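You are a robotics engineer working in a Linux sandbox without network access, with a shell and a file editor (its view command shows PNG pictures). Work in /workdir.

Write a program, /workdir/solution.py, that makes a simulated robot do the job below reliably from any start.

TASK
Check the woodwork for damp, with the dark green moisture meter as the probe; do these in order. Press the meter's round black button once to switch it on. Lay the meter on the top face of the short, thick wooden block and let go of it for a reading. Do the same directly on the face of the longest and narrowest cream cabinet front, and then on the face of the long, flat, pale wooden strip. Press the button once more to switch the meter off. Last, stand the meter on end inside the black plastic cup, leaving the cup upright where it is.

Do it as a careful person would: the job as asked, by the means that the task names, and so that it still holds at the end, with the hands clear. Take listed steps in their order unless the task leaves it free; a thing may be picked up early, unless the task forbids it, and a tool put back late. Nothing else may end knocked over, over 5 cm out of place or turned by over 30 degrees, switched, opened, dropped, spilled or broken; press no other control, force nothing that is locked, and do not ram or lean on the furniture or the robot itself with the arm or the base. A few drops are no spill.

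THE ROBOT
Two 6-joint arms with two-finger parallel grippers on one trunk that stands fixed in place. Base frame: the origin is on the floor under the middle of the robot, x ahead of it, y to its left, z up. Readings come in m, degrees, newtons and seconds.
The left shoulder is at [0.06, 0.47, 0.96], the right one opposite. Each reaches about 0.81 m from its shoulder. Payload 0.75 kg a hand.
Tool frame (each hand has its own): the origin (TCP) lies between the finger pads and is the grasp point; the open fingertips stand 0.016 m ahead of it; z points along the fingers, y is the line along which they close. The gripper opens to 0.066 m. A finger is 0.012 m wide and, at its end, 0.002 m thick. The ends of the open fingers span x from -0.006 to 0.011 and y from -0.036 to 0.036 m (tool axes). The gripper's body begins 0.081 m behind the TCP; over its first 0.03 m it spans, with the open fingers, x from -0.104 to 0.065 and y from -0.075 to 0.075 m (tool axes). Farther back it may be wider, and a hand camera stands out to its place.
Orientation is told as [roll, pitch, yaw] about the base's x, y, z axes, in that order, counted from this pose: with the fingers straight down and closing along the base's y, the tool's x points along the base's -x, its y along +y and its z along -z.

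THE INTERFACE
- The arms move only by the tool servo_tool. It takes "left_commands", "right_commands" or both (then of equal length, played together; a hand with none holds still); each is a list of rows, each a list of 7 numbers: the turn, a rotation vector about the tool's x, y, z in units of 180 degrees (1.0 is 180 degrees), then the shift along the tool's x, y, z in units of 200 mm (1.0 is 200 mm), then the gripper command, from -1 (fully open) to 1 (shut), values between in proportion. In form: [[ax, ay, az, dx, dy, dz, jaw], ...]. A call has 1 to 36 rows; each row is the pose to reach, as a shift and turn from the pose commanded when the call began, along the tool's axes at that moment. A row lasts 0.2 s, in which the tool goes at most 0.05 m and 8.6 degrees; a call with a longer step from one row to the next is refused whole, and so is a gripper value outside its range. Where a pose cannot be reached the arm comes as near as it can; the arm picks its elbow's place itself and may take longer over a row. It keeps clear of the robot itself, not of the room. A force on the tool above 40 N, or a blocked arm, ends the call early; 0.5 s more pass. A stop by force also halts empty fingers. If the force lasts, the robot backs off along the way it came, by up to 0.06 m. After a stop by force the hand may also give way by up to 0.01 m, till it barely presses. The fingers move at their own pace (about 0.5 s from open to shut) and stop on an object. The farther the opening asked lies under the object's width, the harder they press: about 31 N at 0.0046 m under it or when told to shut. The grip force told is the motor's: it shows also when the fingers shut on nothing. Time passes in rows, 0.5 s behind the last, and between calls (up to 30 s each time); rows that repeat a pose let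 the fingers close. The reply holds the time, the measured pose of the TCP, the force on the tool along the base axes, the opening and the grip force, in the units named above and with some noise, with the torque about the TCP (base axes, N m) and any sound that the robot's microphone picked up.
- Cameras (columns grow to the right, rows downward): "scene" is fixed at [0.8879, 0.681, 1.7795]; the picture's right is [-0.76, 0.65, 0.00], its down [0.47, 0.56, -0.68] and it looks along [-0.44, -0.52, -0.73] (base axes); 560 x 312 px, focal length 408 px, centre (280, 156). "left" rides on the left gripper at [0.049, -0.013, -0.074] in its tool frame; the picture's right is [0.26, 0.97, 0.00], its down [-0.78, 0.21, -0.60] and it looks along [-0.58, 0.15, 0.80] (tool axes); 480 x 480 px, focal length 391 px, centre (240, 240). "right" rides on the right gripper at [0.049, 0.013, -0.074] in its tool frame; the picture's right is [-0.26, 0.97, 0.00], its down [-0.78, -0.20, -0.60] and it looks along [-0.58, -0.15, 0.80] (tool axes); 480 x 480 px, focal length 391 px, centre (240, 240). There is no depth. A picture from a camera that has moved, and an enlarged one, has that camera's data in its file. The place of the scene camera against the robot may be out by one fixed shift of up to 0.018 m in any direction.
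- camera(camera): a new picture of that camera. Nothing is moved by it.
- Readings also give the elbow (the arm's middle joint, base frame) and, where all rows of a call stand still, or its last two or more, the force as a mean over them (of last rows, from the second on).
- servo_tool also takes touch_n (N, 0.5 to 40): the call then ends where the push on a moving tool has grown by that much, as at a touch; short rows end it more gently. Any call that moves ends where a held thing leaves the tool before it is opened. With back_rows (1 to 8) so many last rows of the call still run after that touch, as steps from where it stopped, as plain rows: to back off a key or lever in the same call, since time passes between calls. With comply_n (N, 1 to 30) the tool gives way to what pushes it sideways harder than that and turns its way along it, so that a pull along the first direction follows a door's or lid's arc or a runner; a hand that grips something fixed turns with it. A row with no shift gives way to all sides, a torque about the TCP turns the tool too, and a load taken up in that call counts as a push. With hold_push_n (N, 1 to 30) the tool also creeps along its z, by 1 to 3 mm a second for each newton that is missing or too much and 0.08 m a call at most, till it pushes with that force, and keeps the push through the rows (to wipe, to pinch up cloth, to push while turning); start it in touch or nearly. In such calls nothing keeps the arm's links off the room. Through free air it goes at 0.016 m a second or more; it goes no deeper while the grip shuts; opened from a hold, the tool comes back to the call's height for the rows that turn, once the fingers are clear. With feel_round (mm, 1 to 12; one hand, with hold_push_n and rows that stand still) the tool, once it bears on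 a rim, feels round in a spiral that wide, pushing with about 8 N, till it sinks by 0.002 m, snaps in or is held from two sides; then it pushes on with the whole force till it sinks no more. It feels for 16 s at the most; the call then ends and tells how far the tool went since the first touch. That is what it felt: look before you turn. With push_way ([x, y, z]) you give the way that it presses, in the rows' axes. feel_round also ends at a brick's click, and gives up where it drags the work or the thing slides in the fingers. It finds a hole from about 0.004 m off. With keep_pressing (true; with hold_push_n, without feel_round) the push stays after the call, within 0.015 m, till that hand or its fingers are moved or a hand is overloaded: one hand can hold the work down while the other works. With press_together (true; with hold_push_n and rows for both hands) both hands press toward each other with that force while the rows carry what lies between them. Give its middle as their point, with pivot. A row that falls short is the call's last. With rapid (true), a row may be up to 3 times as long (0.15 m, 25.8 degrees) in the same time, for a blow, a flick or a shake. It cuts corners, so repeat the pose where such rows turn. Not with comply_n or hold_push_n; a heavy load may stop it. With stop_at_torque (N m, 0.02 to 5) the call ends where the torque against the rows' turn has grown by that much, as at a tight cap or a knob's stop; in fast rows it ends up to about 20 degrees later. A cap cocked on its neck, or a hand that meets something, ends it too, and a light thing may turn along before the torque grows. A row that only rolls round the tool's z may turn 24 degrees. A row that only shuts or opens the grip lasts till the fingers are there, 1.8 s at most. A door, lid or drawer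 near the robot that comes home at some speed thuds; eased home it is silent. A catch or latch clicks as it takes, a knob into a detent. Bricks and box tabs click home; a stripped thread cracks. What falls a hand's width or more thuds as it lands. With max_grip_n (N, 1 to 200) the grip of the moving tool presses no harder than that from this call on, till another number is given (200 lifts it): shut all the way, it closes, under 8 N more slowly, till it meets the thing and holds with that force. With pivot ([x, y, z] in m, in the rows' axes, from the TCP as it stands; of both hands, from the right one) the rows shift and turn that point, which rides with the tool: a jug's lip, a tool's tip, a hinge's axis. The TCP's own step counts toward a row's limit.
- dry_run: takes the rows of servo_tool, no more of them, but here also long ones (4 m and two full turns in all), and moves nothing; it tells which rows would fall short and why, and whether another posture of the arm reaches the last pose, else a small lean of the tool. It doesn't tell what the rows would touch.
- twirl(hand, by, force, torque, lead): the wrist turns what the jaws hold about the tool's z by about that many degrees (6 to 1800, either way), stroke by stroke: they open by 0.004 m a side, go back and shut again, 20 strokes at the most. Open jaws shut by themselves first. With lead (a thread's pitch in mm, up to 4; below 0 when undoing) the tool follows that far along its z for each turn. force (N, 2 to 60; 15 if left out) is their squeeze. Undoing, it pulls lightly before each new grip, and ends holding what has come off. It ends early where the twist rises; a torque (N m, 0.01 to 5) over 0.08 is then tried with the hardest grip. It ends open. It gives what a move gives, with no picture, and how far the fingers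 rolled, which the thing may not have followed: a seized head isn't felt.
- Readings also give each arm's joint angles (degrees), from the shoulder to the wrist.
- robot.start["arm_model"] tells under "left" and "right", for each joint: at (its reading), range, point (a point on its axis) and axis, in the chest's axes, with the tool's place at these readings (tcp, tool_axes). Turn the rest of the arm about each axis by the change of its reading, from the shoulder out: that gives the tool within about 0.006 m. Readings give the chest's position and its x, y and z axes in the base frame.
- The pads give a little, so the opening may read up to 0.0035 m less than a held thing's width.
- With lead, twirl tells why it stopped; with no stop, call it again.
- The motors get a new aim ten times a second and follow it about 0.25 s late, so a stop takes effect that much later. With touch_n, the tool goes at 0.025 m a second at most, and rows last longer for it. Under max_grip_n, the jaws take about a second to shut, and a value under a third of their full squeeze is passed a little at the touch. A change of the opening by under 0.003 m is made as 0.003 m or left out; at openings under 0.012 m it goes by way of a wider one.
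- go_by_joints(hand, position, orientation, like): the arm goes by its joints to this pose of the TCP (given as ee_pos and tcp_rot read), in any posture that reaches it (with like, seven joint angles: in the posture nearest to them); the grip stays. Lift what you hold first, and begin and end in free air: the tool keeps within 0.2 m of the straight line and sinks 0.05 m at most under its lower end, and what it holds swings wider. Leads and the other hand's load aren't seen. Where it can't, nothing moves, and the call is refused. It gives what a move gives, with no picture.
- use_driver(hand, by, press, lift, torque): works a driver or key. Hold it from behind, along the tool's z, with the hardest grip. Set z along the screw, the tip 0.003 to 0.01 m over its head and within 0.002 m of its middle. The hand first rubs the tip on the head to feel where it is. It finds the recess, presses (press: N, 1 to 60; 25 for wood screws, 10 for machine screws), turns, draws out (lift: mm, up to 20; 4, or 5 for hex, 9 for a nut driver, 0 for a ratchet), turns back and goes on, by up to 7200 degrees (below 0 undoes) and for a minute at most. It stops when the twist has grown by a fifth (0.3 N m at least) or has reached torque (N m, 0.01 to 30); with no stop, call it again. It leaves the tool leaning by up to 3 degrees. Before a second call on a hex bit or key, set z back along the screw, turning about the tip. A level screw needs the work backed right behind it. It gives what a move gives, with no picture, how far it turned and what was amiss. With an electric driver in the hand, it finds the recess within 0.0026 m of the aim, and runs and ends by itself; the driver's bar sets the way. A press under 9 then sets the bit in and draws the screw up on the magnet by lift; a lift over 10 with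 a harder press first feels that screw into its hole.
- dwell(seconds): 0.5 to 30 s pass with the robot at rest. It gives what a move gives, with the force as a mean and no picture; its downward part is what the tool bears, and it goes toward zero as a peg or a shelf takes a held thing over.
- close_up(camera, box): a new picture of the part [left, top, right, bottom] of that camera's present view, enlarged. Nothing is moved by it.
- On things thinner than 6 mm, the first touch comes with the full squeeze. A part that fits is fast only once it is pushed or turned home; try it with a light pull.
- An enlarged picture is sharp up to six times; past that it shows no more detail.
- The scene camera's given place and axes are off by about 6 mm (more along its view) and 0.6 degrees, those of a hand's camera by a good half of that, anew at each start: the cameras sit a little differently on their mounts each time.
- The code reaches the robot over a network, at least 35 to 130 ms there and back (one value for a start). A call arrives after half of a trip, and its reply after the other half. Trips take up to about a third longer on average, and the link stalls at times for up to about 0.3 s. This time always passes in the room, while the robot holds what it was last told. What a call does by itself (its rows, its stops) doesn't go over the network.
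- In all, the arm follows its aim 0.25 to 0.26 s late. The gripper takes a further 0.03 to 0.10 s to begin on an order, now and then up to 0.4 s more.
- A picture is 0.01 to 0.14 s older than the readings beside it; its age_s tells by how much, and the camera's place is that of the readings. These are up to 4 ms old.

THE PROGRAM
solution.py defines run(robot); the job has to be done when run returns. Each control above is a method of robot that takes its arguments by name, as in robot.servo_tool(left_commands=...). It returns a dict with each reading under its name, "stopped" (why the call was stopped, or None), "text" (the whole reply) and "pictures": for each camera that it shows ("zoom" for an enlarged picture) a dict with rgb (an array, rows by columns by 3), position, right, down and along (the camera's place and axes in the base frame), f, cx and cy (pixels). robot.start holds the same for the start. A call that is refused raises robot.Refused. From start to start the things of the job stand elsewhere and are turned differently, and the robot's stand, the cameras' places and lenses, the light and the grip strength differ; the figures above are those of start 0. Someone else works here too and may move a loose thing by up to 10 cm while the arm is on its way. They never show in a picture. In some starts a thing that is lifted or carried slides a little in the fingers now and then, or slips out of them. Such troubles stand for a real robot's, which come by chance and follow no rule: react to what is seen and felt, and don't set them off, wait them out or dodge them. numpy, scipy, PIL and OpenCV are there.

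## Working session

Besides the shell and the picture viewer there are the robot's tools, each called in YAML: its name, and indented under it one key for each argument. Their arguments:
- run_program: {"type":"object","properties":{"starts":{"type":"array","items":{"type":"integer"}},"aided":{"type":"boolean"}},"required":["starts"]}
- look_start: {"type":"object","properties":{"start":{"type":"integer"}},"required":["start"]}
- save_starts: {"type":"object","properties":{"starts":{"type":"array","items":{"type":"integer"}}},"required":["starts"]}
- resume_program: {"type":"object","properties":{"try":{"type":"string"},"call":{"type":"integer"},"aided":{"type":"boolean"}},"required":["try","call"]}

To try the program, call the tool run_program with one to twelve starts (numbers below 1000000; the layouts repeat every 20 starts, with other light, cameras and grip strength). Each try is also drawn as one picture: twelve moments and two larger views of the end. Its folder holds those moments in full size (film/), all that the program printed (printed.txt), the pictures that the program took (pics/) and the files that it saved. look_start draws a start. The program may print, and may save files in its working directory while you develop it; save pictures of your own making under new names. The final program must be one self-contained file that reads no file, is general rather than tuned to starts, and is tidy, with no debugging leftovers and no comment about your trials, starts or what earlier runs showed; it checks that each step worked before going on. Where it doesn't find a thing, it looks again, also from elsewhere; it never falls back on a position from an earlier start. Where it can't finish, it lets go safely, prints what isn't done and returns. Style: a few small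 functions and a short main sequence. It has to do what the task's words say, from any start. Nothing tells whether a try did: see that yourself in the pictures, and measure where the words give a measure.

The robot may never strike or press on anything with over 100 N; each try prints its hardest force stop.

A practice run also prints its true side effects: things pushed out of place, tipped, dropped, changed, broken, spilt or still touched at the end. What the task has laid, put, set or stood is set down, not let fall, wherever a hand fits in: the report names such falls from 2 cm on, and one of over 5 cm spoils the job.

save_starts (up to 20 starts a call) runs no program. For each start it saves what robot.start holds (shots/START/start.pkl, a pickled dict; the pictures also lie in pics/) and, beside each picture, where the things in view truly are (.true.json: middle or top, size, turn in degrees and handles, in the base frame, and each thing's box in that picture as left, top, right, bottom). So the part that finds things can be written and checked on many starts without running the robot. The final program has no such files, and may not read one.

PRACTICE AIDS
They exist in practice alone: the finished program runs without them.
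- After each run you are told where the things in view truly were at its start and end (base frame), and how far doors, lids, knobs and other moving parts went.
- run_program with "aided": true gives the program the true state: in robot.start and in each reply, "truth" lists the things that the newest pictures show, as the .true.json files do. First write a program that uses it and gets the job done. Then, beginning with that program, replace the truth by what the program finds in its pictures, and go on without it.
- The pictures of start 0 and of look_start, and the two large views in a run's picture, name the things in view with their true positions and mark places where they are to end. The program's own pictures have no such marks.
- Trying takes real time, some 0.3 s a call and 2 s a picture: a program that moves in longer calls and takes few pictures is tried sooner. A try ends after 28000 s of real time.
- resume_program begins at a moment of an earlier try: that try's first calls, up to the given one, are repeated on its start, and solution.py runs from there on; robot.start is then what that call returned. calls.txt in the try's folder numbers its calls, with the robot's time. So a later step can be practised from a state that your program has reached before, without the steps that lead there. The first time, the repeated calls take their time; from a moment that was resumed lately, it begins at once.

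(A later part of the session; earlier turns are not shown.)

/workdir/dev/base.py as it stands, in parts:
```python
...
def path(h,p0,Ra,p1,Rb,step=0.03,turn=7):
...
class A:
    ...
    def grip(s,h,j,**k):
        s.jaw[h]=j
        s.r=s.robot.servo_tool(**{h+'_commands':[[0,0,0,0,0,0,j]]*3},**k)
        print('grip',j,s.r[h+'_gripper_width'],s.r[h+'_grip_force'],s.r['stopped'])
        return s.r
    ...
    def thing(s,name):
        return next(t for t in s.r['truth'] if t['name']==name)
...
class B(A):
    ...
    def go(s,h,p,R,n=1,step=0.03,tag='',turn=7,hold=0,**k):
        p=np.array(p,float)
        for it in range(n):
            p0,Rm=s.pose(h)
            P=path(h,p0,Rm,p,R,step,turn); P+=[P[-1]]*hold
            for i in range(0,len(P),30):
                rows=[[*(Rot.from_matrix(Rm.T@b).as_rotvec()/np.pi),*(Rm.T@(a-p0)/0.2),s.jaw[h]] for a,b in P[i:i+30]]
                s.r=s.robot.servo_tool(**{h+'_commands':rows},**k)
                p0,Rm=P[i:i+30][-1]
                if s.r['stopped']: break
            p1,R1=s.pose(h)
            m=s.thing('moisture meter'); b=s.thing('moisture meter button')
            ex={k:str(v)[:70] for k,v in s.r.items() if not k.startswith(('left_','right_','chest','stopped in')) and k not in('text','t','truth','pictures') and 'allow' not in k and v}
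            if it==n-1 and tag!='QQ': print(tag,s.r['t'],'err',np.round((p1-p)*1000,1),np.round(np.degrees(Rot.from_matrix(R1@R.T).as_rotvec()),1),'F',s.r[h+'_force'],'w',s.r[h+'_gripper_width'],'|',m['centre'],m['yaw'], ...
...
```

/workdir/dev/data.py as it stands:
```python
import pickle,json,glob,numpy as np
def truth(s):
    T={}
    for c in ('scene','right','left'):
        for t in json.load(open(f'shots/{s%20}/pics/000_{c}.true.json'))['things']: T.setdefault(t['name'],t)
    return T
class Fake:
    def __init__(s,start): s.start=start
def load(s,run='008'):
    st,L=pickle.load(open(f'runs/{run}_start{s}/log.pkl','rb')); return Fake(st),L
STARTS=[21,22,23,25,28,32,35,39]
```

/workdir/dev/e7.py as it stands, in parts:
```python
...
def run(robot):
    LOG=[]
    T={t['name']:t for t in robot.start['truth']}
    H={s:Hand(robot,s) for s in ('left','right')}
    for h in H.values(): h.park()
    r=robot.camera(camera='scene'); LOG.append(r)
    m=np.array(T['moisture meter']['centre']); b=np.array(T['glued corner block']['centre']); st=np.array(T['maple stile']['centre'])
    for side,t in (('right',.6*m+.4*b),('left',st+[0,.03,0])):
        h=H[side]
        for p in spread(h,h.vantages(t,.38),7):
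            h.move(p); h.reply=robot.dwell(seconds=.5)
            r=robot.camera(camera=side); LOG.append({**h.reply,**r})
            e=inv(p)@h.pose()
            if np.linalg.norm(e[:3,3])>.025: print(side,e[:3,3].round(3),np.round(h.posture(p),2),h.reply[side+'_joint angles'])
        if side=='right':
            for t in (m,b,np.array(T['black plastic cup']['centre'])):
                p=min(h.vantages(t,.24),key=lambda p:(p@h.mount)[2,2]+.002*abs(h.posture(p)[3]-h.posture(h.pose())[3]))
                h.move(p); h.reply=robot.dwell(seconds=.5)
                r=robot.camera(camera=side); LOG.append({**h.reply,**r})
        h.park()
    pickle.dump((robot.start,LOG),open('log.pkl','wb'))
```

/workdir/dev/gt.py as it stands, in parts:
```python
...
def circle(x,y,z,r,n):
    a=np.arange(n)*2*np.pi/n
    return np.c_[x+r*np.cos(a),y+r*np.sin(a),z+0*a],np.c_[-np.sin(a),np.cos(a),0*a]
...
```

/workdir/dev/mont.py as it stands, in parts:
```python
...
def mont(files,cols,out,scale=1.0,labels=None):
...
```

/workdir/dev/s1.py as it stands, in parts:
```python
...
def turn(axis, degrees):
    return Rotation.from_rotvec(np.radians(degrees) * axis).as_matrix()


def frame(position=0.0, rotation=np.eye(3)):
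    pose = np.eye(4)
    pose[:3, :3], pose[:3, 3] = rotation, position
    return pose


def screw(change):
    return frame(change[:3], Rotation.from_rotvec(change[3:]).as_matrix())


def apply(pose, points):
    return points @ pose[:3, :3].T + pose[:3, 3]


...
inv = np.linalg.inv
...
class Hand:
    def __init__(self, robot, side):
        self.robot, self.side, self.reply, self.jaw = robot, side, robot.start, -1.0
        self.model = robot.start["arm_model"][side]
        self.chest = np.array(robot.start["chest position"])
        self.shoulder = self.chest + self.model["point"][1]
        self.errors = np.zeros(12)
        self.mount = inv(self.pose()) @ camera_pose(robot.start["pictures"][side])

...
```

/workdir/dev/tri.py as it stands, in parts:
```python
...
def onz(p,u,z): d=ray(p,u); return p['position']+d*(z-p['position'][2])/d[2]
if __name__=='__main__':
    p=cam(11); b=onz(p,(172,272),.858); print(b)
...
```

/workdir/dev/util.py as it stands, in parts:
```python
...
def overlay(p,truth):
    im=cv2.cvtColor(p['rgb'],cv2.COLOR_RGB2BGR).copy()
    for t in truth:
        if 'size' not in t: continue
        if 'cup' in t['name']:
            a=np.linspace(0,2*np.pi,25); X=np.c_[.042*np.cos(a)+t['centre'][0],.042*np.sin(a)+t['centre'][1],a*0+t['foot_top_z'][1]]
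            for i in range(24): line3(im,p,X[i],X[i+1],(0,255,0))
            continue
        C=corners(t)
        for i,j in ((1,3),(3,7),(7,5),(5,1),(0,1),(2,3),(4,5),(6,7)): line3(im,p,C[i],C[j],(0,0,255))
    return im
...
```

View /workdir/dev/o.png

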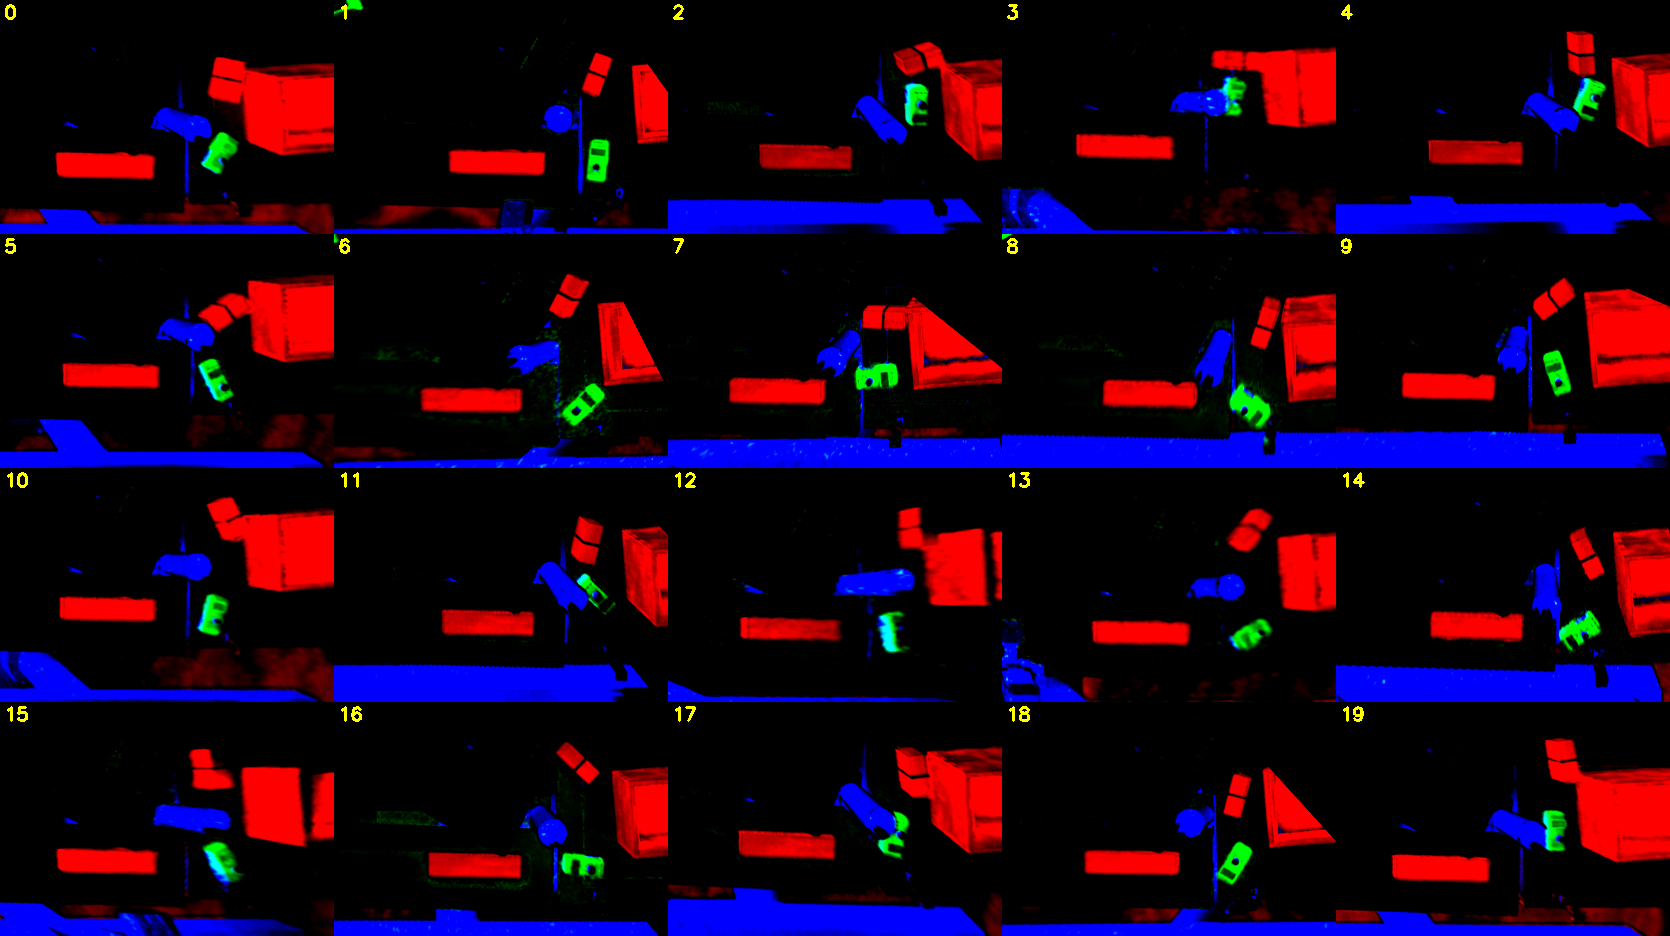

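View /workdir/dev/o2.png

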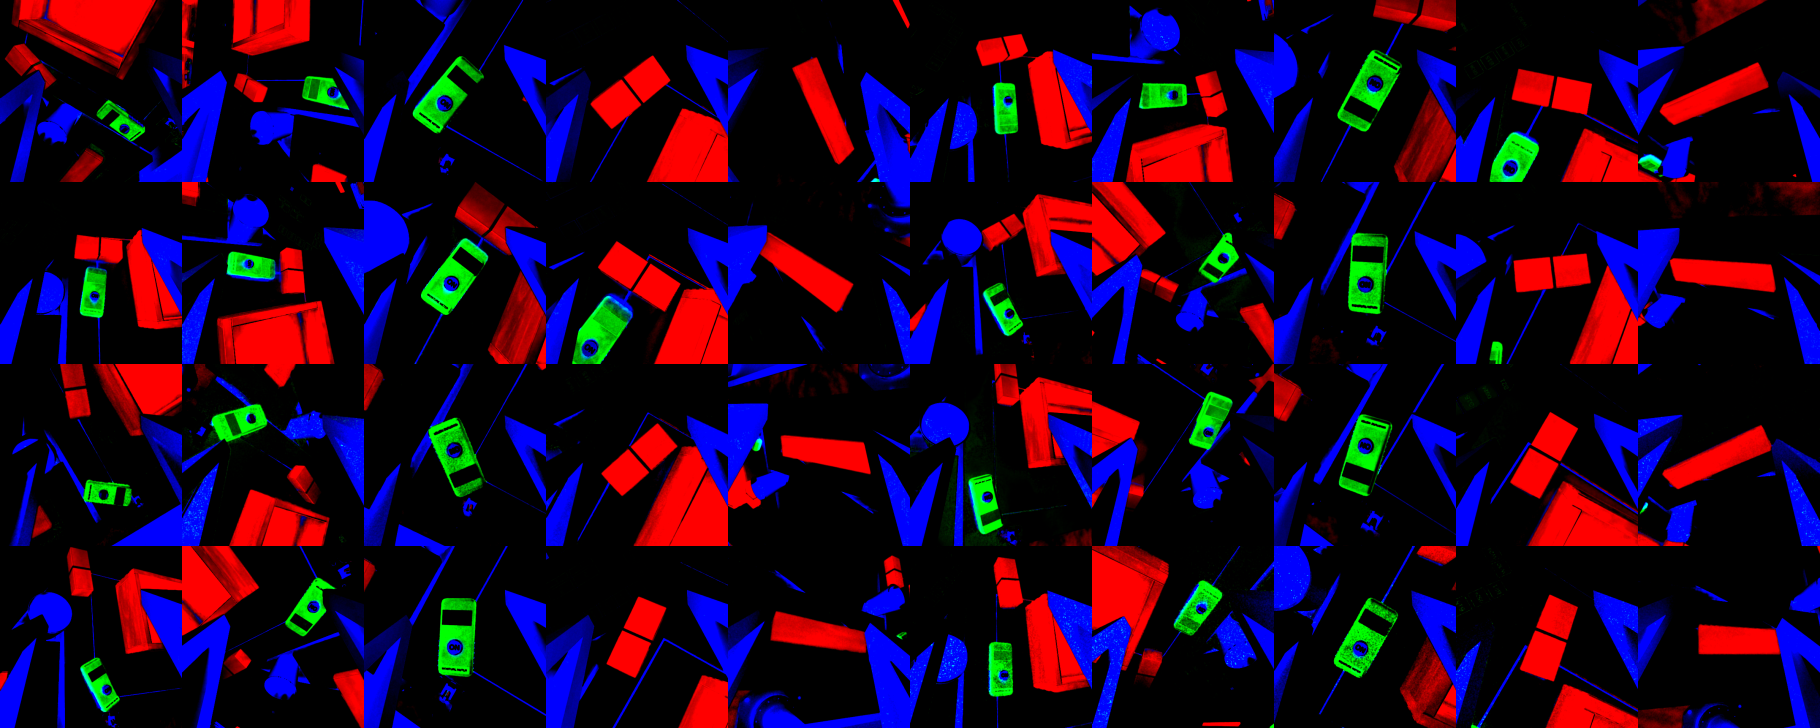

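```bash
cd /workdir; cat > dev/s2.py <<'EOF'


def ramp(value, low, high):
    return np.clip((value - low) / (high - low), 0, 1)


def slab(length, width, z, radius=0.0, x=0.0):
    """A level loop round a rectangle with rounded corners."""
    angles = np.radians(np.arange(4)[:, None] * 90 + np.linspace(0, 90, 7))
    corners = np.array([[1, 1], [-1, 1], [-1, -1], [1, -1]]) * [length / 2 - radius, width / 2 - radius]
    loop = (corners[:, None] + radius * np.dstack([np.cos(angles), np.sin(angles)])).reshape(-1, 2)
    return np.c_[loop + [x, 0], np.full(len(loop), z)]


def disc(radius, z, x=0.0):
    return slab(2 * radius, 2 * radius, z, radius, x)


def resample(loop, count):
    loop = np.vstack([loop, loop[:1]])
    arc = np.r_[0, np.cumsum(np.linalg.norm(np.diff(loop, axis=0), axis=1) + 1e-9)]
    return np.transpose([np.interp((np.arange(count) + 0.5) / count * arc[-1], arc, column) for column in loop.T])


class Thing:
    def __init__(self, name, colour, body, marks=(), level=0.858):
        self.name, self.colour, self.marks = name, colour, marks
        self.body = np.vstack(body)
        self.height = self.body[:, 2].max()
        self.pose = frame(level * Z)


def things():
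    return (Thing("meter", "green", [slab(0.12 - 2 * d, 0.055 - 2 * d, z, 0.011 - d) for d, z in ((0.004, 0), (0, 0.005), (0, 0.021), (0.004, 0.026))],
                  [slab(0.022, 0.045, 0.0262, x=-0.032), disc(0.011, 0.035, 0.014)]),
            Thing("block", "wood", [slab(0.12, 0.05, 0), slab(0.12, 0.05, 0.038)]),
            Thing("strip", "wood", [slab(0.28, 0.066, 0.006), slab(0.28, 0.066, 0.019)], level=0.85),
            Thing("cup", "black", [disc(0.033, 0.02), disc(0.0415, 0.095)], [disc(0.041, 0.095)], level=0.839))


class Shot:
    def __init__(self, picture, pose, hidden=()):
        self.pose, self.focal, self.centre = pose, picture["f"], np.array([picture["cx"], picture["cy"]])
        rgb = picture["rgb"].astype("f4")
        self.image = cv2.GaussianBlur(np.sqrt(rgb + 4), (0, 0), 1.0)
        self.seen = np.ones(rgb.shape[:2], "f4")
        for part in hidden:
            hull = cv2.convexHull(self.project(part).astype("i4"))
            cv2.polylines(cv2.fillConvexPoly(self.seen, hull, 0), [hull], True, 0, 12)
        tone = 2 * np.log(self.image)
        pale = (tone.sum(2) >= np.percentile(tone.sum(2), 65)) & (rgb.max(2) < 250)
        red, green, blue = np.moveaxis(tone - np.median(tone[pale], axis=0), 2, 0)
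        self.colours = {"green": ramp(green - np.maximum(red, blue + 0.03), 0, 0.08) * ramp(green, 0, -0.3),
                        "wood": ramp(red - blue, 0.2, 0.4) * ramp(green, -1.4, -1.0),
                        "black": ramp(np.maximum(red, green), -0.9, -1.3)}

    def project(self, points):
        local = apply(inv(self.pose), points)
        return self.centre + self.focal * local[..., :2] / np.maximum(local[..., 2:], 0.005)

    @staticmethod
    def sample(image, pixels):
        return cv2.remap(image, (pixels - 0.5).astype("f4"), None, cv2.INTER_LINEAR)


def grid(middle, radius, step, z):
    span = np.arange(-round(radius / step), round(radius / step) + 1) * step
    return np.stack(np.broadcast_arrays(middle[0] + span, middle[1] + span[:, None], z), axis=-1)


def search(shots, thing, middle, radius, step=0.004):
    """The level pose at which the thing's outline best encloses its colour, and how well."""
    level = thing.pose[2, 3] + thing.height / 2
    size = np.linalg.norm(thing.body[:, :2], axis=1).max() + thing.height
    plane, half = grid(middle, radius + size, step, level), int(size / step) + 4
    poses = [frame([*middle[:2], thing.pose[2, 3]], turn(Z, yaw)) for yaw in range(0, 180, 6)]
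    sums = np.zeros((4, len(poses), *plane.shape[:2]), "f4")
    for shot in shots:
        pixels, eye = shot.project(plane), shot.pose[:3, 3]
        seen, colour = shot.sample(shot.seen, pixels), shot.sample(shot.colours[thing.colour] * shot.seen, pixels)
        for i, pose in enumerate(poses):
            rays = apply(pose, thing.body) - eye
            shadow = (eye + rays * (level - eye[2]) / rays[:, 2:] - pose[:3, 3])[:, :2] / step + half
            inside = cv2.fillConvexPoly(np.zeros((2 * half + 1,) * 2, "f4"), cv2.convexHull(shadow.round().astype("i4")), 1)
            around = cv2.dilate(inside, np.ones((9, 9))) - inside
            for k, (image, kernel) in enumerate(itertools.product((colour, seen), (inside, around))):
                sums[k, i] += cv2.filter2D(image, -1, kernel / kernel.sum(), borderType=cv2.BORDER_CONSTANT)
    score = sums[0] / np.maximum(sums[2], 0.8) - 1.5 * (sums[1] + 0.03) / (sums[3] + 0.06)
    score[:, np.linalg.norm(plane[..., :2] - middle[:2], axis=2) > radius] = -1
    i, row, column = np.unravel_index(score.argmax(), score.shape)
    return frame([*plane[row, column, :2], thing.pose[2, 3]], poses[i][:3, :3]), score.max()


def edges(shot, thing, pose, reach):
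    """Points of the thing's outline and marks, the picture's edges next to them and their normals."""
    loops = list(thing.marks)
    if thing.colour:
        loops.append(thing.body[cv2.convexHull(shot.project(apply(pose, thing.body)).astype("f4"), returnPoints=False)[:, 0]])
    loops = [resample(loop, int(np.ptp(loop, axis=0).sum() * 400) + 20) for loop in loops]
    points, ahead = np.vstack(loops), np.vstack([np.roll(loop, -1, axis=0) for loop in loops])
    pixels = shot.project(apply(pose, points))
    along = shot.project(apply(pose, ahead)) - pixels
    along /= np.linalg.norm(along, axis=1, keepdims=True) + 1e-9
    normals, offsets = along[:, ::-1] * [-1, 1], np.arange(-reach - 1, reach + 1.1, 0.5)
    lines = pixels[:, None] + offsets[:, None] * normals[:, None]
    profile = sum(shot.sample(shot.image, lines + side * along[:, None]) for side in (-2, 0, 2)) / 3
    slope = np.linalg.norm(np.gradient(profile, axis=1), axis=2) * 2
    before, here, after = slope[:, :-2], slope[:, 1:-1], slope[:, 2:]
    peak = np.sqrt(here) * (here >= before) * (here >= after) * (here > 0.06) * np.exp(-(offsets[1:-1] / reach)**2)
    best = np.arange(len(points)), peak.argmax(axis=1)
    offset = offsets[1:-1][best[1]] + np.clip((before - after)[best] / (4 * (before - 2 * here + after)[best] - 1e-6), -0.25, 0.25)
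    offset[peak[best] == 0] = 10 * reach
    seen = shot.sample(shot.seen, lines).min(axis=1) > 0.99
    return points[seen], (pixels + offset[:, None] * normals)[seen], normals[seen]


def fit(shots, thing, guess, spread=(0.02, 0.02, 0.004, 0.01, 0.01, 0.2), reaches=(10, 6, 3, 2)):
    """Refine a pose on the pictures' edges; also tells what share of the outline has an edge on it."""
    change, spread = np.zeros(6), np.array(spread)
    for reach in reaches:
        found = [edges(shot, thing, guess @ screw(change), reach) for shot in shots]

        def misses(change):
            return np.concatenate([((shot.project(apply(guess @ screw(change), points)) - pixels) * normals).sum(axis=1)
                                   for shot, (points, pixels, normals) in zip(shots, found)])
        change = settle(misses, change, spread, reach / 3)
    miss = misses(change)
    return guess @ screw(change), (np.abs(miss) < 1.5).sum() / max(len(miss), 60)


def settle(misses, start, spread, scale):
    """Least squares that shrugs off outliers and keeps the unknowns within their usual spread."""
    def costs(values):
        miss = misses(values) / scale
        return np.r_[np.sign(miss) * np.sqrt(np.log1p(miss**2)), 2 * values / spread]
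    return least_squares(costs, start, x_scale=spread, ftol=1e-4).x


FINGER = np.array([[x, y, z] for low, high, outer, z in ((-0.006, 0.011, 0.036, 0.016), (-0.027, 0.027, 0.061, -0.05))
                   for x in (low, high) for y in (0.033, outer)])
TIPS = np.array([[0.011, side * 0.033, 0.016] for side in (-1, 1)])


def hand_shot(hand, reply):
    pose = hand.pose(reply)
    finger = FINGER - Y * (0.033 - reply[hand.side + "_gripper_width"] / 2)
    return Shot(reply["pictures"][hand.side], pose @ hand.mount @ screw(hand.errors[6:]), [apply(pose, finger * [1, side, 1]) for side in (-1, 1)])


def calibrate(hand, replies):
    pictures = [reply["pictures"][hand.side] for reply in replies]
    greys = [cv2.cvtColor(picture["rgb"], cv2.COLOR_RGB2GRAY) for picture in pictures]
    lightest = cv2.GaussianBlur(np.sort(greys, axis=0)[-2], (0, 0), 1)
    fingers = cv2.morphologyEx(cv2.threshold(lightest, 0, 1, cv2.THRESH_BINARY_INV + cv2.THRESH_OTSU)[1], cv2.MORPH_OPEN, np.ones((3, 3)))
    lens = Shot(pictures[0], hand.mount)
    dark, tips = np.argwhere(fingers)[:, ::-1] + 0.5, []
    for tip in TIPS:
        near = dark[np.linalg.norm(dark - lens.project(tip), axis=1) < 50]
        tips.append(near[np.argmax(near @ (lens.project(tip) - lens.project(tip * [0.5, 1.2, 0])))])
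    sift, features = cv2.SIFT_create(contrastThreshold=0.015), []
    for grey in greys:
        keys, looks = sift.detectAndCompute(grey, 1 - cv2.dilate(fingers, np.ones((21, 21))))
        rays = np.c_[(cv2.KeyPoint_convert(keys) + 0.25 - lens.centre) / lens.focal, np.ones(len(keys))]
        features.append((rays / np.linalg.norm(rays, axis=1, keepdims=True), np.sqrt(looks / looks.sum(axis=1, keepdims=True))))
    pairs = []
    for (i, (rays, looks)), (j, (other_rays, other_looks)) in itertools.combinations(enumerate(features), 2):
        best = [a for a, b in cv2.BFMatcher().knnMatch(looks, other_looks, k=2) if a.distance < 0.75 * b.distance]
        pairs.append((i, j, rays[[m.queryIdx for m in best]], other_rays[[m.trainIdx for m in best]]))

    def misses(errors):
        lens.pose = hand.mount @ screw(errors[6:])
        eyes, out = [hand.pose(reply, errors) @ lens.pose for reply in replies], []
        for i, j, rays, other_rays in pairs:
            base, rays, other_rays = eyes[i][:3, 3] - eyes[j][:3, 3], rays @ eyes[i][:3, :3].T, other_rays @ eyes[j][:3, :3].T
            planes = np.cross(base, rays), np.cross(base, other_rays)
            out.append(lens.focal * (planes[0] * other_rays).sum(axis=1) / np.linalg.norm(np.hstack(planes), axis=1))
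        return np.concatenate(out + [(lens.project(TIPS) - tips).ravel() / 3] * TW)
    for scale in (8, 4, 2, 1):
        hand.errors = settle(misses, hand.errors, np.array([0.015] * 3 + [0.04] * 3 + [0.005] * 3 + [0.008] * 3), scale)
    m = misses(hand.errors)
    return (np.abs(m) < 1).sum(), len(m), tips, (lens.project(TIPS) - tips).ravel()
TW = 1
EOF
cat dev/s1.py dev/s2.py > dev/cur.py
cat > dev/t3.py <<'EOF'
import sys,time; sys.path.insert(0,'dev')
from data import *; from mont import mont
from cur import *
np.set_printoptions(linewidth=200,suppress=True)
NAMES=dict(meter='moisture meter',block='glued corner block',strip='maple stile',cup='black plastic cup')
def tpose(T,t):
    x=T[NAMES[t.name]]; p=frame([*x['centre'][:2],x['foot_top_z'][0]],turn(Z,x['yaw']+(90 if t.name=='meter' else 0)))
    if t.name=='meter' and 'moisture meter button' in T and (np.array(T['moisture meter button']['centre'])-x['centre'])@p[:3,0]<0: p=p@frame(0,turn(Z,180))
    return p
def dp(p,q):
    return np.r_[(p[:3,3]-q[:3,3])*1000,(np.degrees(np.arctan2(*(q[:3,:3].T@p[:3,0])[1::-1]))+90)%180-90].round(1)
def draw(shot,ts):
    im=cv2.cvtColor(np.clip(shot.image**2-4,0,255).astype('u1'),cv2.COLOR_RGB2BGR); im[shot.seen==0]//=2
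    for t,p in ts:
        P,U,N=edges(shot,t,p,2)
        for u in shot.project(apply(p,P)): cv2.circle(im,tuple(np.round((u-.5)*8).astype(int)),6,(0,0,255),-1,cv2.LINE_AA,3)
    return im
if __name__=='__main__':
  for s in STARTS:
    r,L=load(s); T=truth(s)
    for side,V,names in (('right',L[1:8],('meter','block','cup')),('left',L[11:18],('strip',))):
        h=Hand(r,side); t0=time.time(); c=calibrate(h,V); print(s,side,(h.errors*1000).round(0),c[:2],np.ravel(c[2]),c[3].round(1),round(time.time()-t0,1))
        S=[hand_shot(h,v) for v in V]; out=''
        for t in things():
            if t.name in names:
                tp=tpose(T,t); g,sc=search(S,t,tp[:3,3]+[.03,.02,0],.1)
                p,q=max((fit(S,t,g@frame(0,turn(Z,a))) for a in (0,180)),key=lambda x:x[1]); out+=f'   {t.name} {sc:.2f} {dp(p,tp)} {q:.2f}'
        print(out,round(time.time()-t0,1))
EOF
python3 dev/t3.py
```

```text
21 right [ -0.   5.  -5. -94. -25.  33.   6.  -1.   1.   2.   2.   3.] (np.int64(139), 359) [137.5 189.5 368.5 118.5] [-53.7  -2.9 -24.7   2.3] 1.0
   meter 0.59 [  6.  -10.2  -2.3  -3.6] 0.75   block 0.71 [  9.7 -25.5  -1.2  -3.5] 0.88   cup 0.67 [ 10.4 -20.3  -1.5 -69.8] 0.63 3.8
21 left [ -0.  -1. -10.  14.  57. -13.   1.  -2.  -0.   0.   4.   4.] (np.int64(80), 324) [109.5 125.5 363.5 189.5] [ 1.4 -1.8  8.3 -2.2] 0.7
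   strip 0.84 [-10.6  -8.9   0.3  -0.4] 0.88 2.1
22 right [-0.  4.  2. 63. 15. -1. -3. -1. -1. -2.  2.  2.] (np.int64(296), 588) [117.5 192.5 375.5 128.5] [-0.4 -6.1 -0.8 -5. ] 0.7
   meter 0.67 [-4.6 12.5 -6.4  2.2] 0.76   block 0.70 [-4.2 17.  -6.6  2.1] 0.94   cup 0.58 [-9.3 12.5 -5.2 85.3] 0.80 3.6
22 left [ -0.  -5.   8. -17.  12.  42.  -2.   1.  -1.  -5.   7.   3.] (np.int64(203), 557) [123.5 123.5 380.5 187.5] [ -0.2 -15.    0.4 -13.7] 0.7
   strip 0.86 [-1.   3.3  1.2 -0.1] 0.88 2.1
23 right [  0.   3.  -4.  -6. -50.  -5.  -1.  -1.   1.  -4.   0.   0.] (np.int64(245), 403) [103.5 188.5 372.5 120.5] [ 2.5 -4.  -3.  -0.9] 0.6
   meter 0.62 [12.1 -1.2 -3.3 -0.3] 0.87   block 0.62 [14.5 -1.  -0.7  0.5] 0.91   cup 0.61 [  6.5  -9.7   2.5 -75.8] 0.50 3.5
23 left [ -0.  -2.   6. -74.  -2.  -3.  -2.   1.   2.  -1.   2.   2.] (np.int64(181), 496) [103.5 115.5 384.5 185.5] [16.8 -0.6 -1.2 -4.5] 0.7
   strip 0.86 [ 8.7 16.5  1.7  0.9] 0.87 2.2
25 right [ -0.  -1.  -5. -19.  18.  51.  -1.  -1.  -0.  -1.  -2.   1.] (np.int64(443), 831) [151.5 201.5 320.5 103.5] [-39.6 -20.4  50.6  12.5] 0.9
   meter 0.58 [-1.9 -4.7  0.7 -0.8] 0.73   block 0.52 [-0.5 -3.8  1.5  0.7] 0.87   cup 0.67 [ -0.6  -4.6   2.4 -70.4] 0.79 3.8
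25 left [ -0.  -2.  -1.  13.   4. -27.   1.   0.  -1.   1.   1.   2.] (np.int64(227), 597) [110.5 122.5 367.5 187.5] [ 0.9 -7.8  3.1 -8.4] 0.8
   strip 0.85 [-0.8 -3.5 -0.3 -0.4] 0.85 2.1
28 right [ -0.  -9.  -4.  18. -26.   7.  -1.  -3.  -3.  -2.  -0.   0.] (np.int64(355), 704) [113.5 196.5 369.5 133.5] [-1.2 -2.4 -5.4 -0.8] 0.8
   meter 0.58 [5.4 5.4 2.3 0.6] 0.75   block 0.50 [7.2 3.7 5.5 0.3] 0.90   cup 0.67 [  5.1   1.8  -1.2 -66.2] 0.63 3.6
28 left [  0.   1. -12.  65.  -2. -15.   1.   3.   1.  -2.   6.   5.] (np.int64(129), 445) [106.5 105.5 374.5 172.5] [ 1.3 -2.  -3.6 -3.1] 0.9
   strip 0.81 [ -5.3 -14.3  -2.1  -1.6] 0.87 2.3
32 right [ -0.  -2.  -6.  71.  36. -65.   2.  -2.   0.   7.   5.   0.] (np.int64(129), 309) [134.5 140.5 325.5  88.5] [-35.5  50.3  32.2  38.4] 0.8
   meter 0.57 [-9.6 12.3 -1.   1.3] 0.80   block 0.48 [-6.7 17.9  1.   1.3] 0.96   cup 0.60 [-12.5  14.2   2.  -68.2] 0.79 3.6
32 left [  0.   5.   1. -23.  -1.  33.  -1.   0.  -0.   3.   4.   2.] (np.int64(239), 548) [119.5 135.5 364.5 195.5] [  3.3 -17.4  15.8 -13.3] 0.8
   strip 0.86 [ 1.3  4.  -3.3  0.5] 0.84 2.2
35 right [  0.   4.   5.  20.  -3. -11.  -1.   2.  -1.  -1.  -2.  -1.] (np.int64(150), 334) [111.5 181.5 340.5  85.5] [-1.  -5.8 25.2 25.9] 0.6
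   meter 0.57 [-5.7  2.4 -3.8 -0.9] 0.80   block 0.59 [-2.6  4.3 -5.1  0.4] 0.95   cup 0.59 [-11.6  -4.6   4.6 -75.2] 0.53 3.4
35 left [-0. -1.  9. 37. -2. 64. -1. -1. -1.  1.  5.  1.] (np.int64(227), 561) [126.5 140.5 373.5 200.5] [-10.6 -15.2  -0.5 -11.9] 0.8
   strip 0.79 [-6.4 -5.2 -4.9 -2.1] 0.97 2.1
39 right [  0.   1. -13.  73.  -4. -22.   5.   1.   0.   4.   1.  -1.] (np.int64(256), 466) [ 85.5 186.5 360.5 117.5] [  0.6  -5.8 -16.9  -1.2] 0.8
   meter 0.69 [-3.7 15.8  2.6  0.9] 0.85   block 0.63 [ 2.8 17.7  3.8  1. ] 0.92   cup 0.63 [ -4.6  19.2   5.9 -63.4] 0.82 3.6
39 left [ -0.   7.  -1. -56.  66. -27.  -1.   1.   0.  -4.  -0.   2.] (np.int64(114), 333) [108.5 121.5 379.5 188.5] [ 11.8 -10.5   0.9 -12.3] 0.8
   strip 0.86 [-4.8  7.5  0.4  0.8] 0.90 2.1
```

```bash
cd /workdir; python3 dev/em.py | cut -c1-170 | head -30; cat > dev/t4.py <<'EOF'
import sys,time; sys.path.insert(0,'dev')
from t3 import *
ims=[]
for s in STARTS:
    r,L=load(s)
    for side,V in (('right',L[1:8]),('left',L[11:18])):
        h=Hand(r,side); P=[v['pictures'][side] for v in V]
        g=np.array([cv2.cvtColor(p['rgb'],cv2.COLOR_RGB2GRAY) for p in P])
        im=cv2.cvtColor(g.max(0),cv2.COLOR_GRAY2BGR)
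        lens=Shot(P[0],h.mount)
        for sd in (-1,1):
            cv2.polylines(im,[cv2.convexHull(lens.project(FINGER*[1,sd,1]).astype('i4'))],True,(0,0,255))
        ims.append(im[40:320])
mont(ims,4,'dev/o.png',.9)
EOF
python3 dev/t4.py
```

```text
== jtT
   003_start0 px 0.73 max 1.44 rot [0.33 0.39 0.12] [-13.   3.  -6.  34.  20.  -7.   0.   3.  22.   0.   0.  -0.]
   003_start20 px 0.80 max 1.53 rot [0.51 0.42 0.14] [-13.   4.  -7.  33.  23.   5.  -2.  -2.  10.  -2.  -2.   5.]
   003_start9 px 0.62 max 1.79 rot [0.42 0.5  0.13] [-11.   1.  -4.  27.  17. -22.  -6.  -8. -46.   2.  -8.   2.]
== jtTg
   003_start0 px 0.67 max 1.27 rot [0.33 0.38 0.12] [-13.  16.   1.  34.  19.  -5.  -0.   2.  19.   0.   0.  -1. -19. -26. -46.   0.]
   003_start20 px 0.73 max 1.55 rot [0.51 0.43 0.14] [-14.  10.   8.  33.  20.   5.  -2.  -3.   9.  -3.  -2.   4. -13. -44. -30.  35.]
   003_start9 px 0.58 max 1.77 rot [0.43 0.53 0.14] [-11.  10.   6.  27.  15. -22.  -6.  -8. -46.   2.  -8.   1. -14. -30.   3.   4.]
== jtTW
   003_start0 px 0.49 max 0.96 rot [0.27 0.38 0.11] [-9. -0.  0. 36. 20.  4.  4. -2. -0. -2.  4. 14. -0. -0. -1.]
   003_start20 px 0.54 max 1.63 rot [0.47 0.43 0.13] [-8. -0. -2. 35. 22.  7.  4. -3. -2. -5. -1. 12. -3. -2.  4.]
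   003_start9 px 0.52 max 1.59 rot [0.4  0.52 0.14] [ -7.   4.  -2.  28.  13. -24.   2.  -2.   2.  -7.  -7. -41.   1.  -7.   1.]
== ktTW
   003_start0 px 1.08 max 2.34 rot [0.4  0.51 0.16] [-24.  19.  19.  37. -15.   9.   0.  -1.   0.   5.   5.  -8.  -0.   0.  -0.]
   003_start20 px 1.08 max 2.06 rot [0.57 0.5  0.14] [-23.  15.  15.  36.  -6.  -4.  -0.  -2.  -0.   2.  -0.   7.  -3.  -1.   5.]
   003_start9 px 0.81 max 1.62 rot [0.5  0.59 0.17] [-19.   4.   4.  30.   8. -30.  -1.  -1.   0.  -1.  -6. -48.   1.  -6.   2.]
== ktTA
   003_start0 px 1.07 max 2.35 rot [0.43 0.52 0.16] [-26.  19.  19.  36. -16.   5.  -1.  -1.   1.   6.   4.  -5.  -0.   1.   0.]
   003_start20 px 1.05 max 2.06 rot [0.59 0.51 0.14] [-25.  13.  13.  36.  -4.  -6.  -1.  -2.   0.   2.  -1.   8.  -3.  -1.   5.]
   003_start9 px 0.83 max 1.67 rot [0.5  0.58 0.17] [-21.   2.   2.  29.  11. -27.  -1.  -2.   0.  -1.  -6. -52.   1.  -6.   2.]
== atTA
   003_start0 px 1.53 max 3.07 rot [0.47 0.49 0.48] [ 26.  38. -24.  -1.   0.   0.   5.   4.  -5.  -0.   0.   0.]
   003_start20 px 1.56 max 3.15 rot [0.59 0.52 0.44] [ 25.  38. -24.  -2.  -1.  -0.   2.  -1.  -3.  -3.  -2.   5.]
   003_start9 px 1.08 max 1.93 rot [0.43 0.66 0.32] [ 21.  30. -18.  -1.  -0.   0.  -3.  -6. -84.   1.  -9.   1.]
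== wtTW
   003_start0 px 2.04 max 4.59 rot [0.66 0.54 0.48] [ 14.  45. -21.   1.  -1.   2.   6.   6.  -2.  -0.   0.   0.]
   003_start20 px 2.05 max 4.69 rot [0.74 0.5  0.45] [ 14.  44. -20.   1.  -2.   2.   2.   0.  -1.  -3.  -2.   5.]
   003_start9 px 1.45 max 3.11 rot [0.52 0.66 0.33] [ 10.  37. -15.   1.  -1.   2.  -4.  -4. -82.   1.  -9.   2.]
== jktTWg
   003_start0 px 0.43 max 0.87 rot [0.25 0.36 0.11] [-11.  -0.  13.  40.  20.   2.   4.   6.   6.  -5. -15.   4.   5.  -1.  -1.  -3.   3.  14.  -0.  -1.  -2.  -1. -35.   
```

View /workdir/dev/o.png

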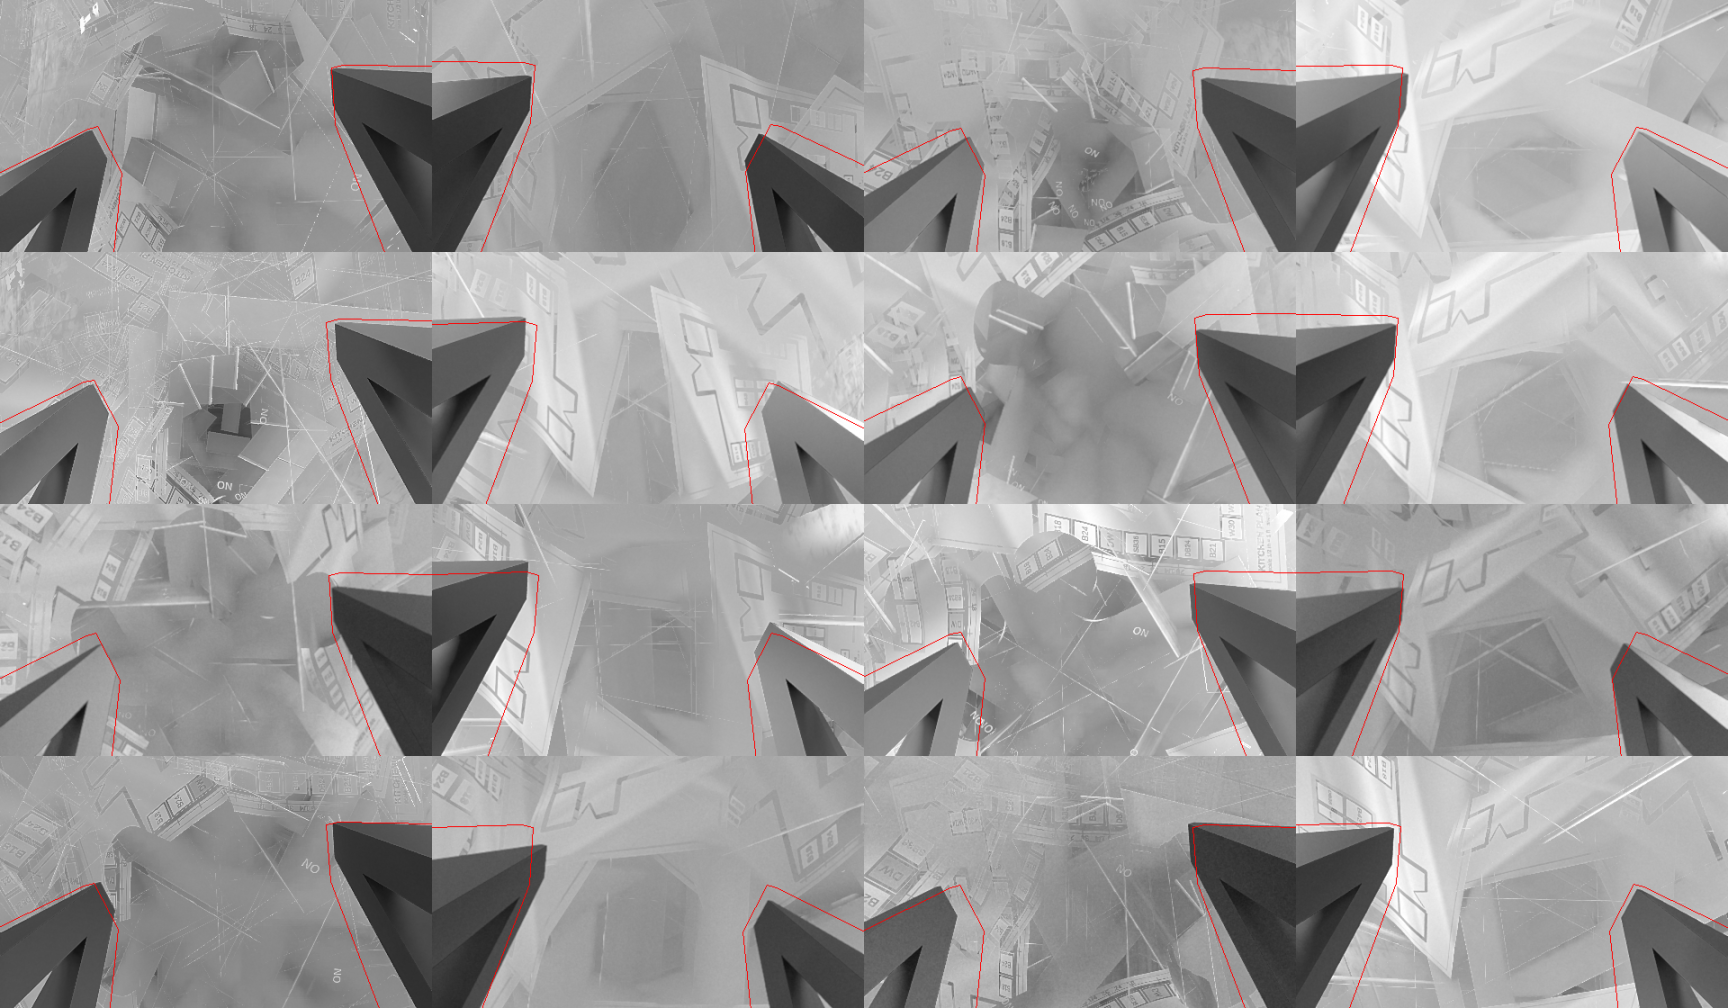

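```bash
cd /workdir; cat > dev/t5.py <<'EOF'
import sys,time; sys.path.insert(0,'dev')
from t3 import *
import cur
SIG=np.array([0.02] * 3 + [0.06] * 3 + [0.004] * 3 + [0.007] * 3)
def front(T):
    t=Thing('front',None,[slab(.775,.24,.019)],[slab(.775,.24,.019),slab(.645,.11,.019)],level=.839)
    c=T['black plastic cup']['centre']; off=np.round((np.array(c[:2])-[.555,-.129])/.05)*.05
    t.pose=frame([.4045+off[0],.2278+off[1],.8385],turn(Z,88.48)); return t
REF={}
for s in STARTS:
    r,L=load(s); T=truth(s); ts=list(things())
    for t in ts: t.pose=tpose(T,t)
    ts=ts[1:]+[front(T)]
    for side,V in (('right',L[1:11]),('left',L[11:18])):
        h=Hand(r,side); calibrate(h,V[:7]); e0=h.errors.copy(); h.errors[0]=-.39*h.errors[3]
        for reach in (12,8,6,4,3,2,2):
            S=[hand_shot(h,v) for v in V]
            Fd=[(i,apply(t.pose,P),U,N) for i,sh in enumerate(S) for t in ts for P,U,N in [edges(sh,t,t.pose,reach)] if len(P)]
            def misses(e):
                for sh,v in zip(S,V): sh.pose=h.pose(v,e)@h.mount@screw(e[6:])
                return np.concatenate([((S[i].project(P)-U)*N).sum(1) for i,P,U,N in Fd])
            h.errors=settle(misses,h.errors,SIG/2,reach/2)
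        m=misses(h.errors); REF[s,side]=h.errors
        print(s,side,(h.errors*1000).round(1),(np.abs(m)<1.5).mean().round(2),'sift',(e0*1000).round(0)[1:6])
pickle.dump(REF,open('dev/ref.pkl','wb'))
E=np.array(list(REF.values())); print(np.linalg.lstsq(np.c_[E[:,3:5],np.ones(16)],E[:,:3],rcond=None)[0].T.round(4)); print((E.std(0)*1000).round(1),(E.mean(0)*1000).round(1))
EOF
python3 dev/t5.py
```

```text
21 right [ 39.2  -1.9   9.1 -96.6 -29.1  11.3   1.7   2.3   3.8   7.2   1.8   1.3] 0.8 sift [  5.  -5. -94. -25.  33.]
21 left [-20.    2.6  -9.   12.5  57.  -27.    0.7  -0.7  -1.6   1.    8.6   6.8] 0.81 sift [ -1. -10.  14.  57. -13.]
22 right [-25.7  -6.5   2.2  63.7  12.8  13.9   2.6  -1.7   3.3  -3.4  -5.2  -4.2] 0.72 sift [ 4.  2. 63. 15. -1.]
22 left [  1.8  -0.    2.1 -16.8  11.6  46.3  -2.3   0.7   0.8  -5.4   5.5   3.4] 0.84 sift [ -5.   8. -17.  12.  42.]
23 right [  7.    7.5   4.6  -6.1 -39.4   5.6  -0.3   1.1  -1.3  -5.2   4.3   3.3] 0.71 sift [  3.  -4.  -6. -50.  -5.]
23 left [ 26.3   6.2  -2.6 -75.1  -1.7   0.3  -1.2   2.    8.4   3.1  -0.6   0. ] 0.84 sift [ -2.   6. -74.  -2.  -3.]
25 right [  5.8   3.6  -6.9 -19.   15.1  58.5   0.1  -1.7  -1.2  -2.1  -1.2  -0.3] 0.8 sift [ -1.  -5. -19.  18.  51.]
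25 left [ -4.4   0.5  -1.   13.7   5.8 -25.3   0.7  -0.2  -0.1  -1.1   0.3   0.6] 0.84 sift [ -2.  -1.  13.   4. -27.]
28 right [ -3.5   8.2  -1.3  16.  -20.    1.9   0.2   2.8  -2.5   5.8  -3.5  -2.7] 0.74 sift [ -9.  -4.  18. -26.   7.]
28 left [-19.3   1.9  -7.1  69.    2.3  -3.5  -0.2   4.8   0.7  -3.    5.8   4.3] 0.83 sift [  1. -12.  65.  -2. -15.]
32 right [-31.   -2.1  -7.5  68.7  33.2 -69.4   4.6  -3.5   3.5   1.7  -5.8  -6.3] 0.78 sift [ -2.  -6.  71.  36. -65.]
32 left [ 10.    0.2   2.8 -25.1  -5.   31.3   0.1  -0.3  -4.2   3.    2.2   1.1] 0.84 sift [  5.   1. -23.  -1.  33.]
35 right [ -9.2  -3.9   6.   20.3  -4.1 -11.7  -0.3   1.3   1.9  -2.   -4.5  -3.4] 0.82 sift [  4.   5.  20.  -3. -11.]
35 left [-15.8  -5.9   8.2  38.9   0.3  83.6  -3.2  -2.1  -3.7  -1.5   1.   -0.1] 0.84 sift [-1.  9. 37. -2. 64.]
39 right [-26.2   2.5  -2.9  70.5  -1.  -43.7   1.5   2.5   5.3   5.2  -0.   -1.2] 0.76 sift [  1. -13.  73.  -4. -22.]
39 left [  6.7  23.2 -17.9 -62.   64.2 -44.    0.6  -2.4  -2.3  -7.1  -0.5   0.2] 0.7 sift [  7.  -1. -56.  66. -27.]
[[-0.3442 -0.2103 -0.0007]
 [-0.0631  0.0922  0.0019]
 [ 0.0035 -0.2047 -0.    ]]
[18.9  6.8  6.9 50.5 26.5 38.8  1.8  2.2  3.4  4.1  4.   3.2] [-3.6  2.2 -1.3  4.5  6.4  1.8  0.3  0.3  0.7 -0.2  0.5  0.2]
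```

```bash
cd /workdir; cat > dev/t6.py <<'EOF'
import sys,time; sys.path.insert(0,'dev')
from t3 import *
# finger outline: mm
g=np.array([-3,9,33.3,35.5,-24,25,33.3,61.]); zb=-.05
def loops(g):
    x0,x1,yi,yo,X0,X1,Yi,Yo=g/1000
    l=np.array([[X1,Yo,zb],[x1,yo,.016],[x1,yi,.016],[x0,yi,.016],[X0,Yi,zb]])
    return l
C=[]
for s in STARTS:
    r,L=load(s)
    for side,V in (('right',L[1:8]),('left',L[11:18])):
        h=Hand(r,side); C.append([[Shot(v['pictures'][side],h.mount) for v in V],np.zeros(6),h.mount])
def thing(g): l=loops(g); return Thing('f',None,[l],[l,l*[1,-1,1]])
sp=np.array([.003]*3+[.005]*3)
W=np.linspace(0,1,12)[:,None]
def pts(g,k=(40,4,12,40)):
    l=loops(g); P=np.vstack([l[i]+((np.arange(n)+.5)/n)[:,None]*(l[i+1]-l[i]) for i,n in enumerate(k)])
    return np.vstack([P,P*[1,-1,1]])
import cur
for it,reach in enumerate((16,10,6,4,3,2)):
    M=[]
    for c in C:
        P=pts(g); 
        for sh in c[0]: sh.pose=c[2]@screw(c[1])
        class T0: colour=None; marks=[P]
        old=cur.resample; cur.resample=lambda l,n:l
        F=[edges(sh,T0,np.eye(4),reach) for sh in c[0]]; cur.resample=old
        M.append([(cKDTree(P).query(p)[1],u,n) for p,u,n in F])
    def misses(x):
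        P=pts(x[:8]*1000+g0); out=[]
        for k,(c,m) in enumerate(zip(C,M)):
            sh=c[0][0]; sh.pose=c[2]@screw(x[8+6*k:14+6*k]); U=sh.project(P)
            out+=[((U[i]-u)*n).sum(1) for i,u,n in m]
        return np.concatenate(out)
    if it==0: g0=g.copy(); x=np.zeros(8+96)
    x=settle(misses,x,np.r_[[.002,.002,.0003,.0003,.004,.004,.002,.004] if it>1 else [1e-4]*8,np.tile(sp/3,16)],reach/2)
    g=g0+x[:8]*1000
    for k,c in enumerate(C): c[1]=x[8+6*k:14+6*k]
    print(g.round(2),(np.abs(misses(x))<1).mean())
E=x[8:].reshape(16,6)*1000; REF=pickle.load(open('dev/ref.pkl','rb'))
print(np.c_[E,np.array(list(REF.values()))[:,6:]*1000].round(1)); print(E.mean(0).round(1),E.std(0).round(1))
ims=[draw(c[0][3],[(thing(g),np.eye(4))])[40:360] for c in C[:6]]
mont(ims,3,'dev/o.png',1.2)
EOF
python3 dev/t6.py
```

```text
[ -2.78   8.79  33.52  35.45 -23.88  24.9   33.54  60.97] 0.13020408163265307
[ -2.58   8.67  33.53  35.39 -23.83  24.77  33.67  60.94] 0.1943482100400788
[ -0.64   8.74  33.24  35.54 -23.14  22.67  33.41  62.66] 0.31377430859296146
[ -0.14   8.79  33.13  35.39 -23.06  22.25  33.38  63.32] 0.43818424566088116
[ -0.1    8.81  33.12  35.27 -22.81  22.16  33.33  63.59] 0.4774330981227533
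[ -0.18   8.82  33.13  35.18 -22.73  22.25  33.31  63.32] 0.4987375415282392
[[ 0.5  1.8 -0.2  0.3  0.7 -2.8  1.7  2.3  3.8  7.2  1.8  1.3]
 [ 1.  -0.8 -1.3  1.   1.6 -5.3  0.7 -0.7 -1.6  1.   8.6  6.8]
 [-1.7 -0.5 -0.1 -0.2 -2.5  4.1  2.6 -1.7  3.3 -3.4 -5.2 -4.2]
 [-1.4  0.4 -0.7 -0.8 -2.5  0.9 -2.3  0.7  0.8 -5.4  5.5  3.4]
 [ 0.   0.3  3.1 -0.1 -1.9  5.1 -0.3  1.1 -1.3 -5.2  4.3  3.3]
 [ 0.8  0.5  1.1  0.   0.1  1.8 -1.2  2.   8.4  3.1 -0.6  0. ]
 [-0.8 -0.6 -3.1  0.3 -1.7  1.5  0.1 -1.7 -1.2 -2.1 -1.2 -0.3]
 [ 0.4  0.3 -1.   0.4  1.1 -3.2  0.7 -0.2 -0.1 -1.1  0.3  0.6]
 [-0.6 -1.2 -0.5  0.3 -1.1  0.5  0.2  2.8 -2.5  5.8 -3.5 -2.7]
 [ 1.   2.4 -0.4 -1.3 -0.2  0.9 -0.2  4.8  0.7 -3.   5.8  4.3]
 [ 1.4 -0.8  0.6  2.   0.4  1.8  4.6 -3.5  3.5  1.7 -5.8 -6.3]
 [ 0.9 -1.8 -1.1  0.6  1.5 -1.4  0.1 -0.3 -4.2  3.   2.2  1.1]
 [-0.8  2.2  0.2 -0.8 -2.4  0.1 -0.3  1.3  1.9 -2.  -4.5 -3.4]
 [-0.3 -3.2  1.  -0.2 -3.4  8.1 -3.2 -2.1 -3.7 -1.5  1.  -0.1]
 [ 0.6  3.6 -2.6 -0.4  0.4  3.5  1.5  2.5  5.3  5.2 -0.  -1.2]
 [ 0.1 -0.1  4.5 -0.7 -1.1 -0.7  0.6 -2.4 -2.3 -7.1 -0.5  0.2]]
[ 0.1  0.1 -0.   0.  -0.7  0.9] [0.9 1.7 1.8 0.8 1.5 3.2]
```

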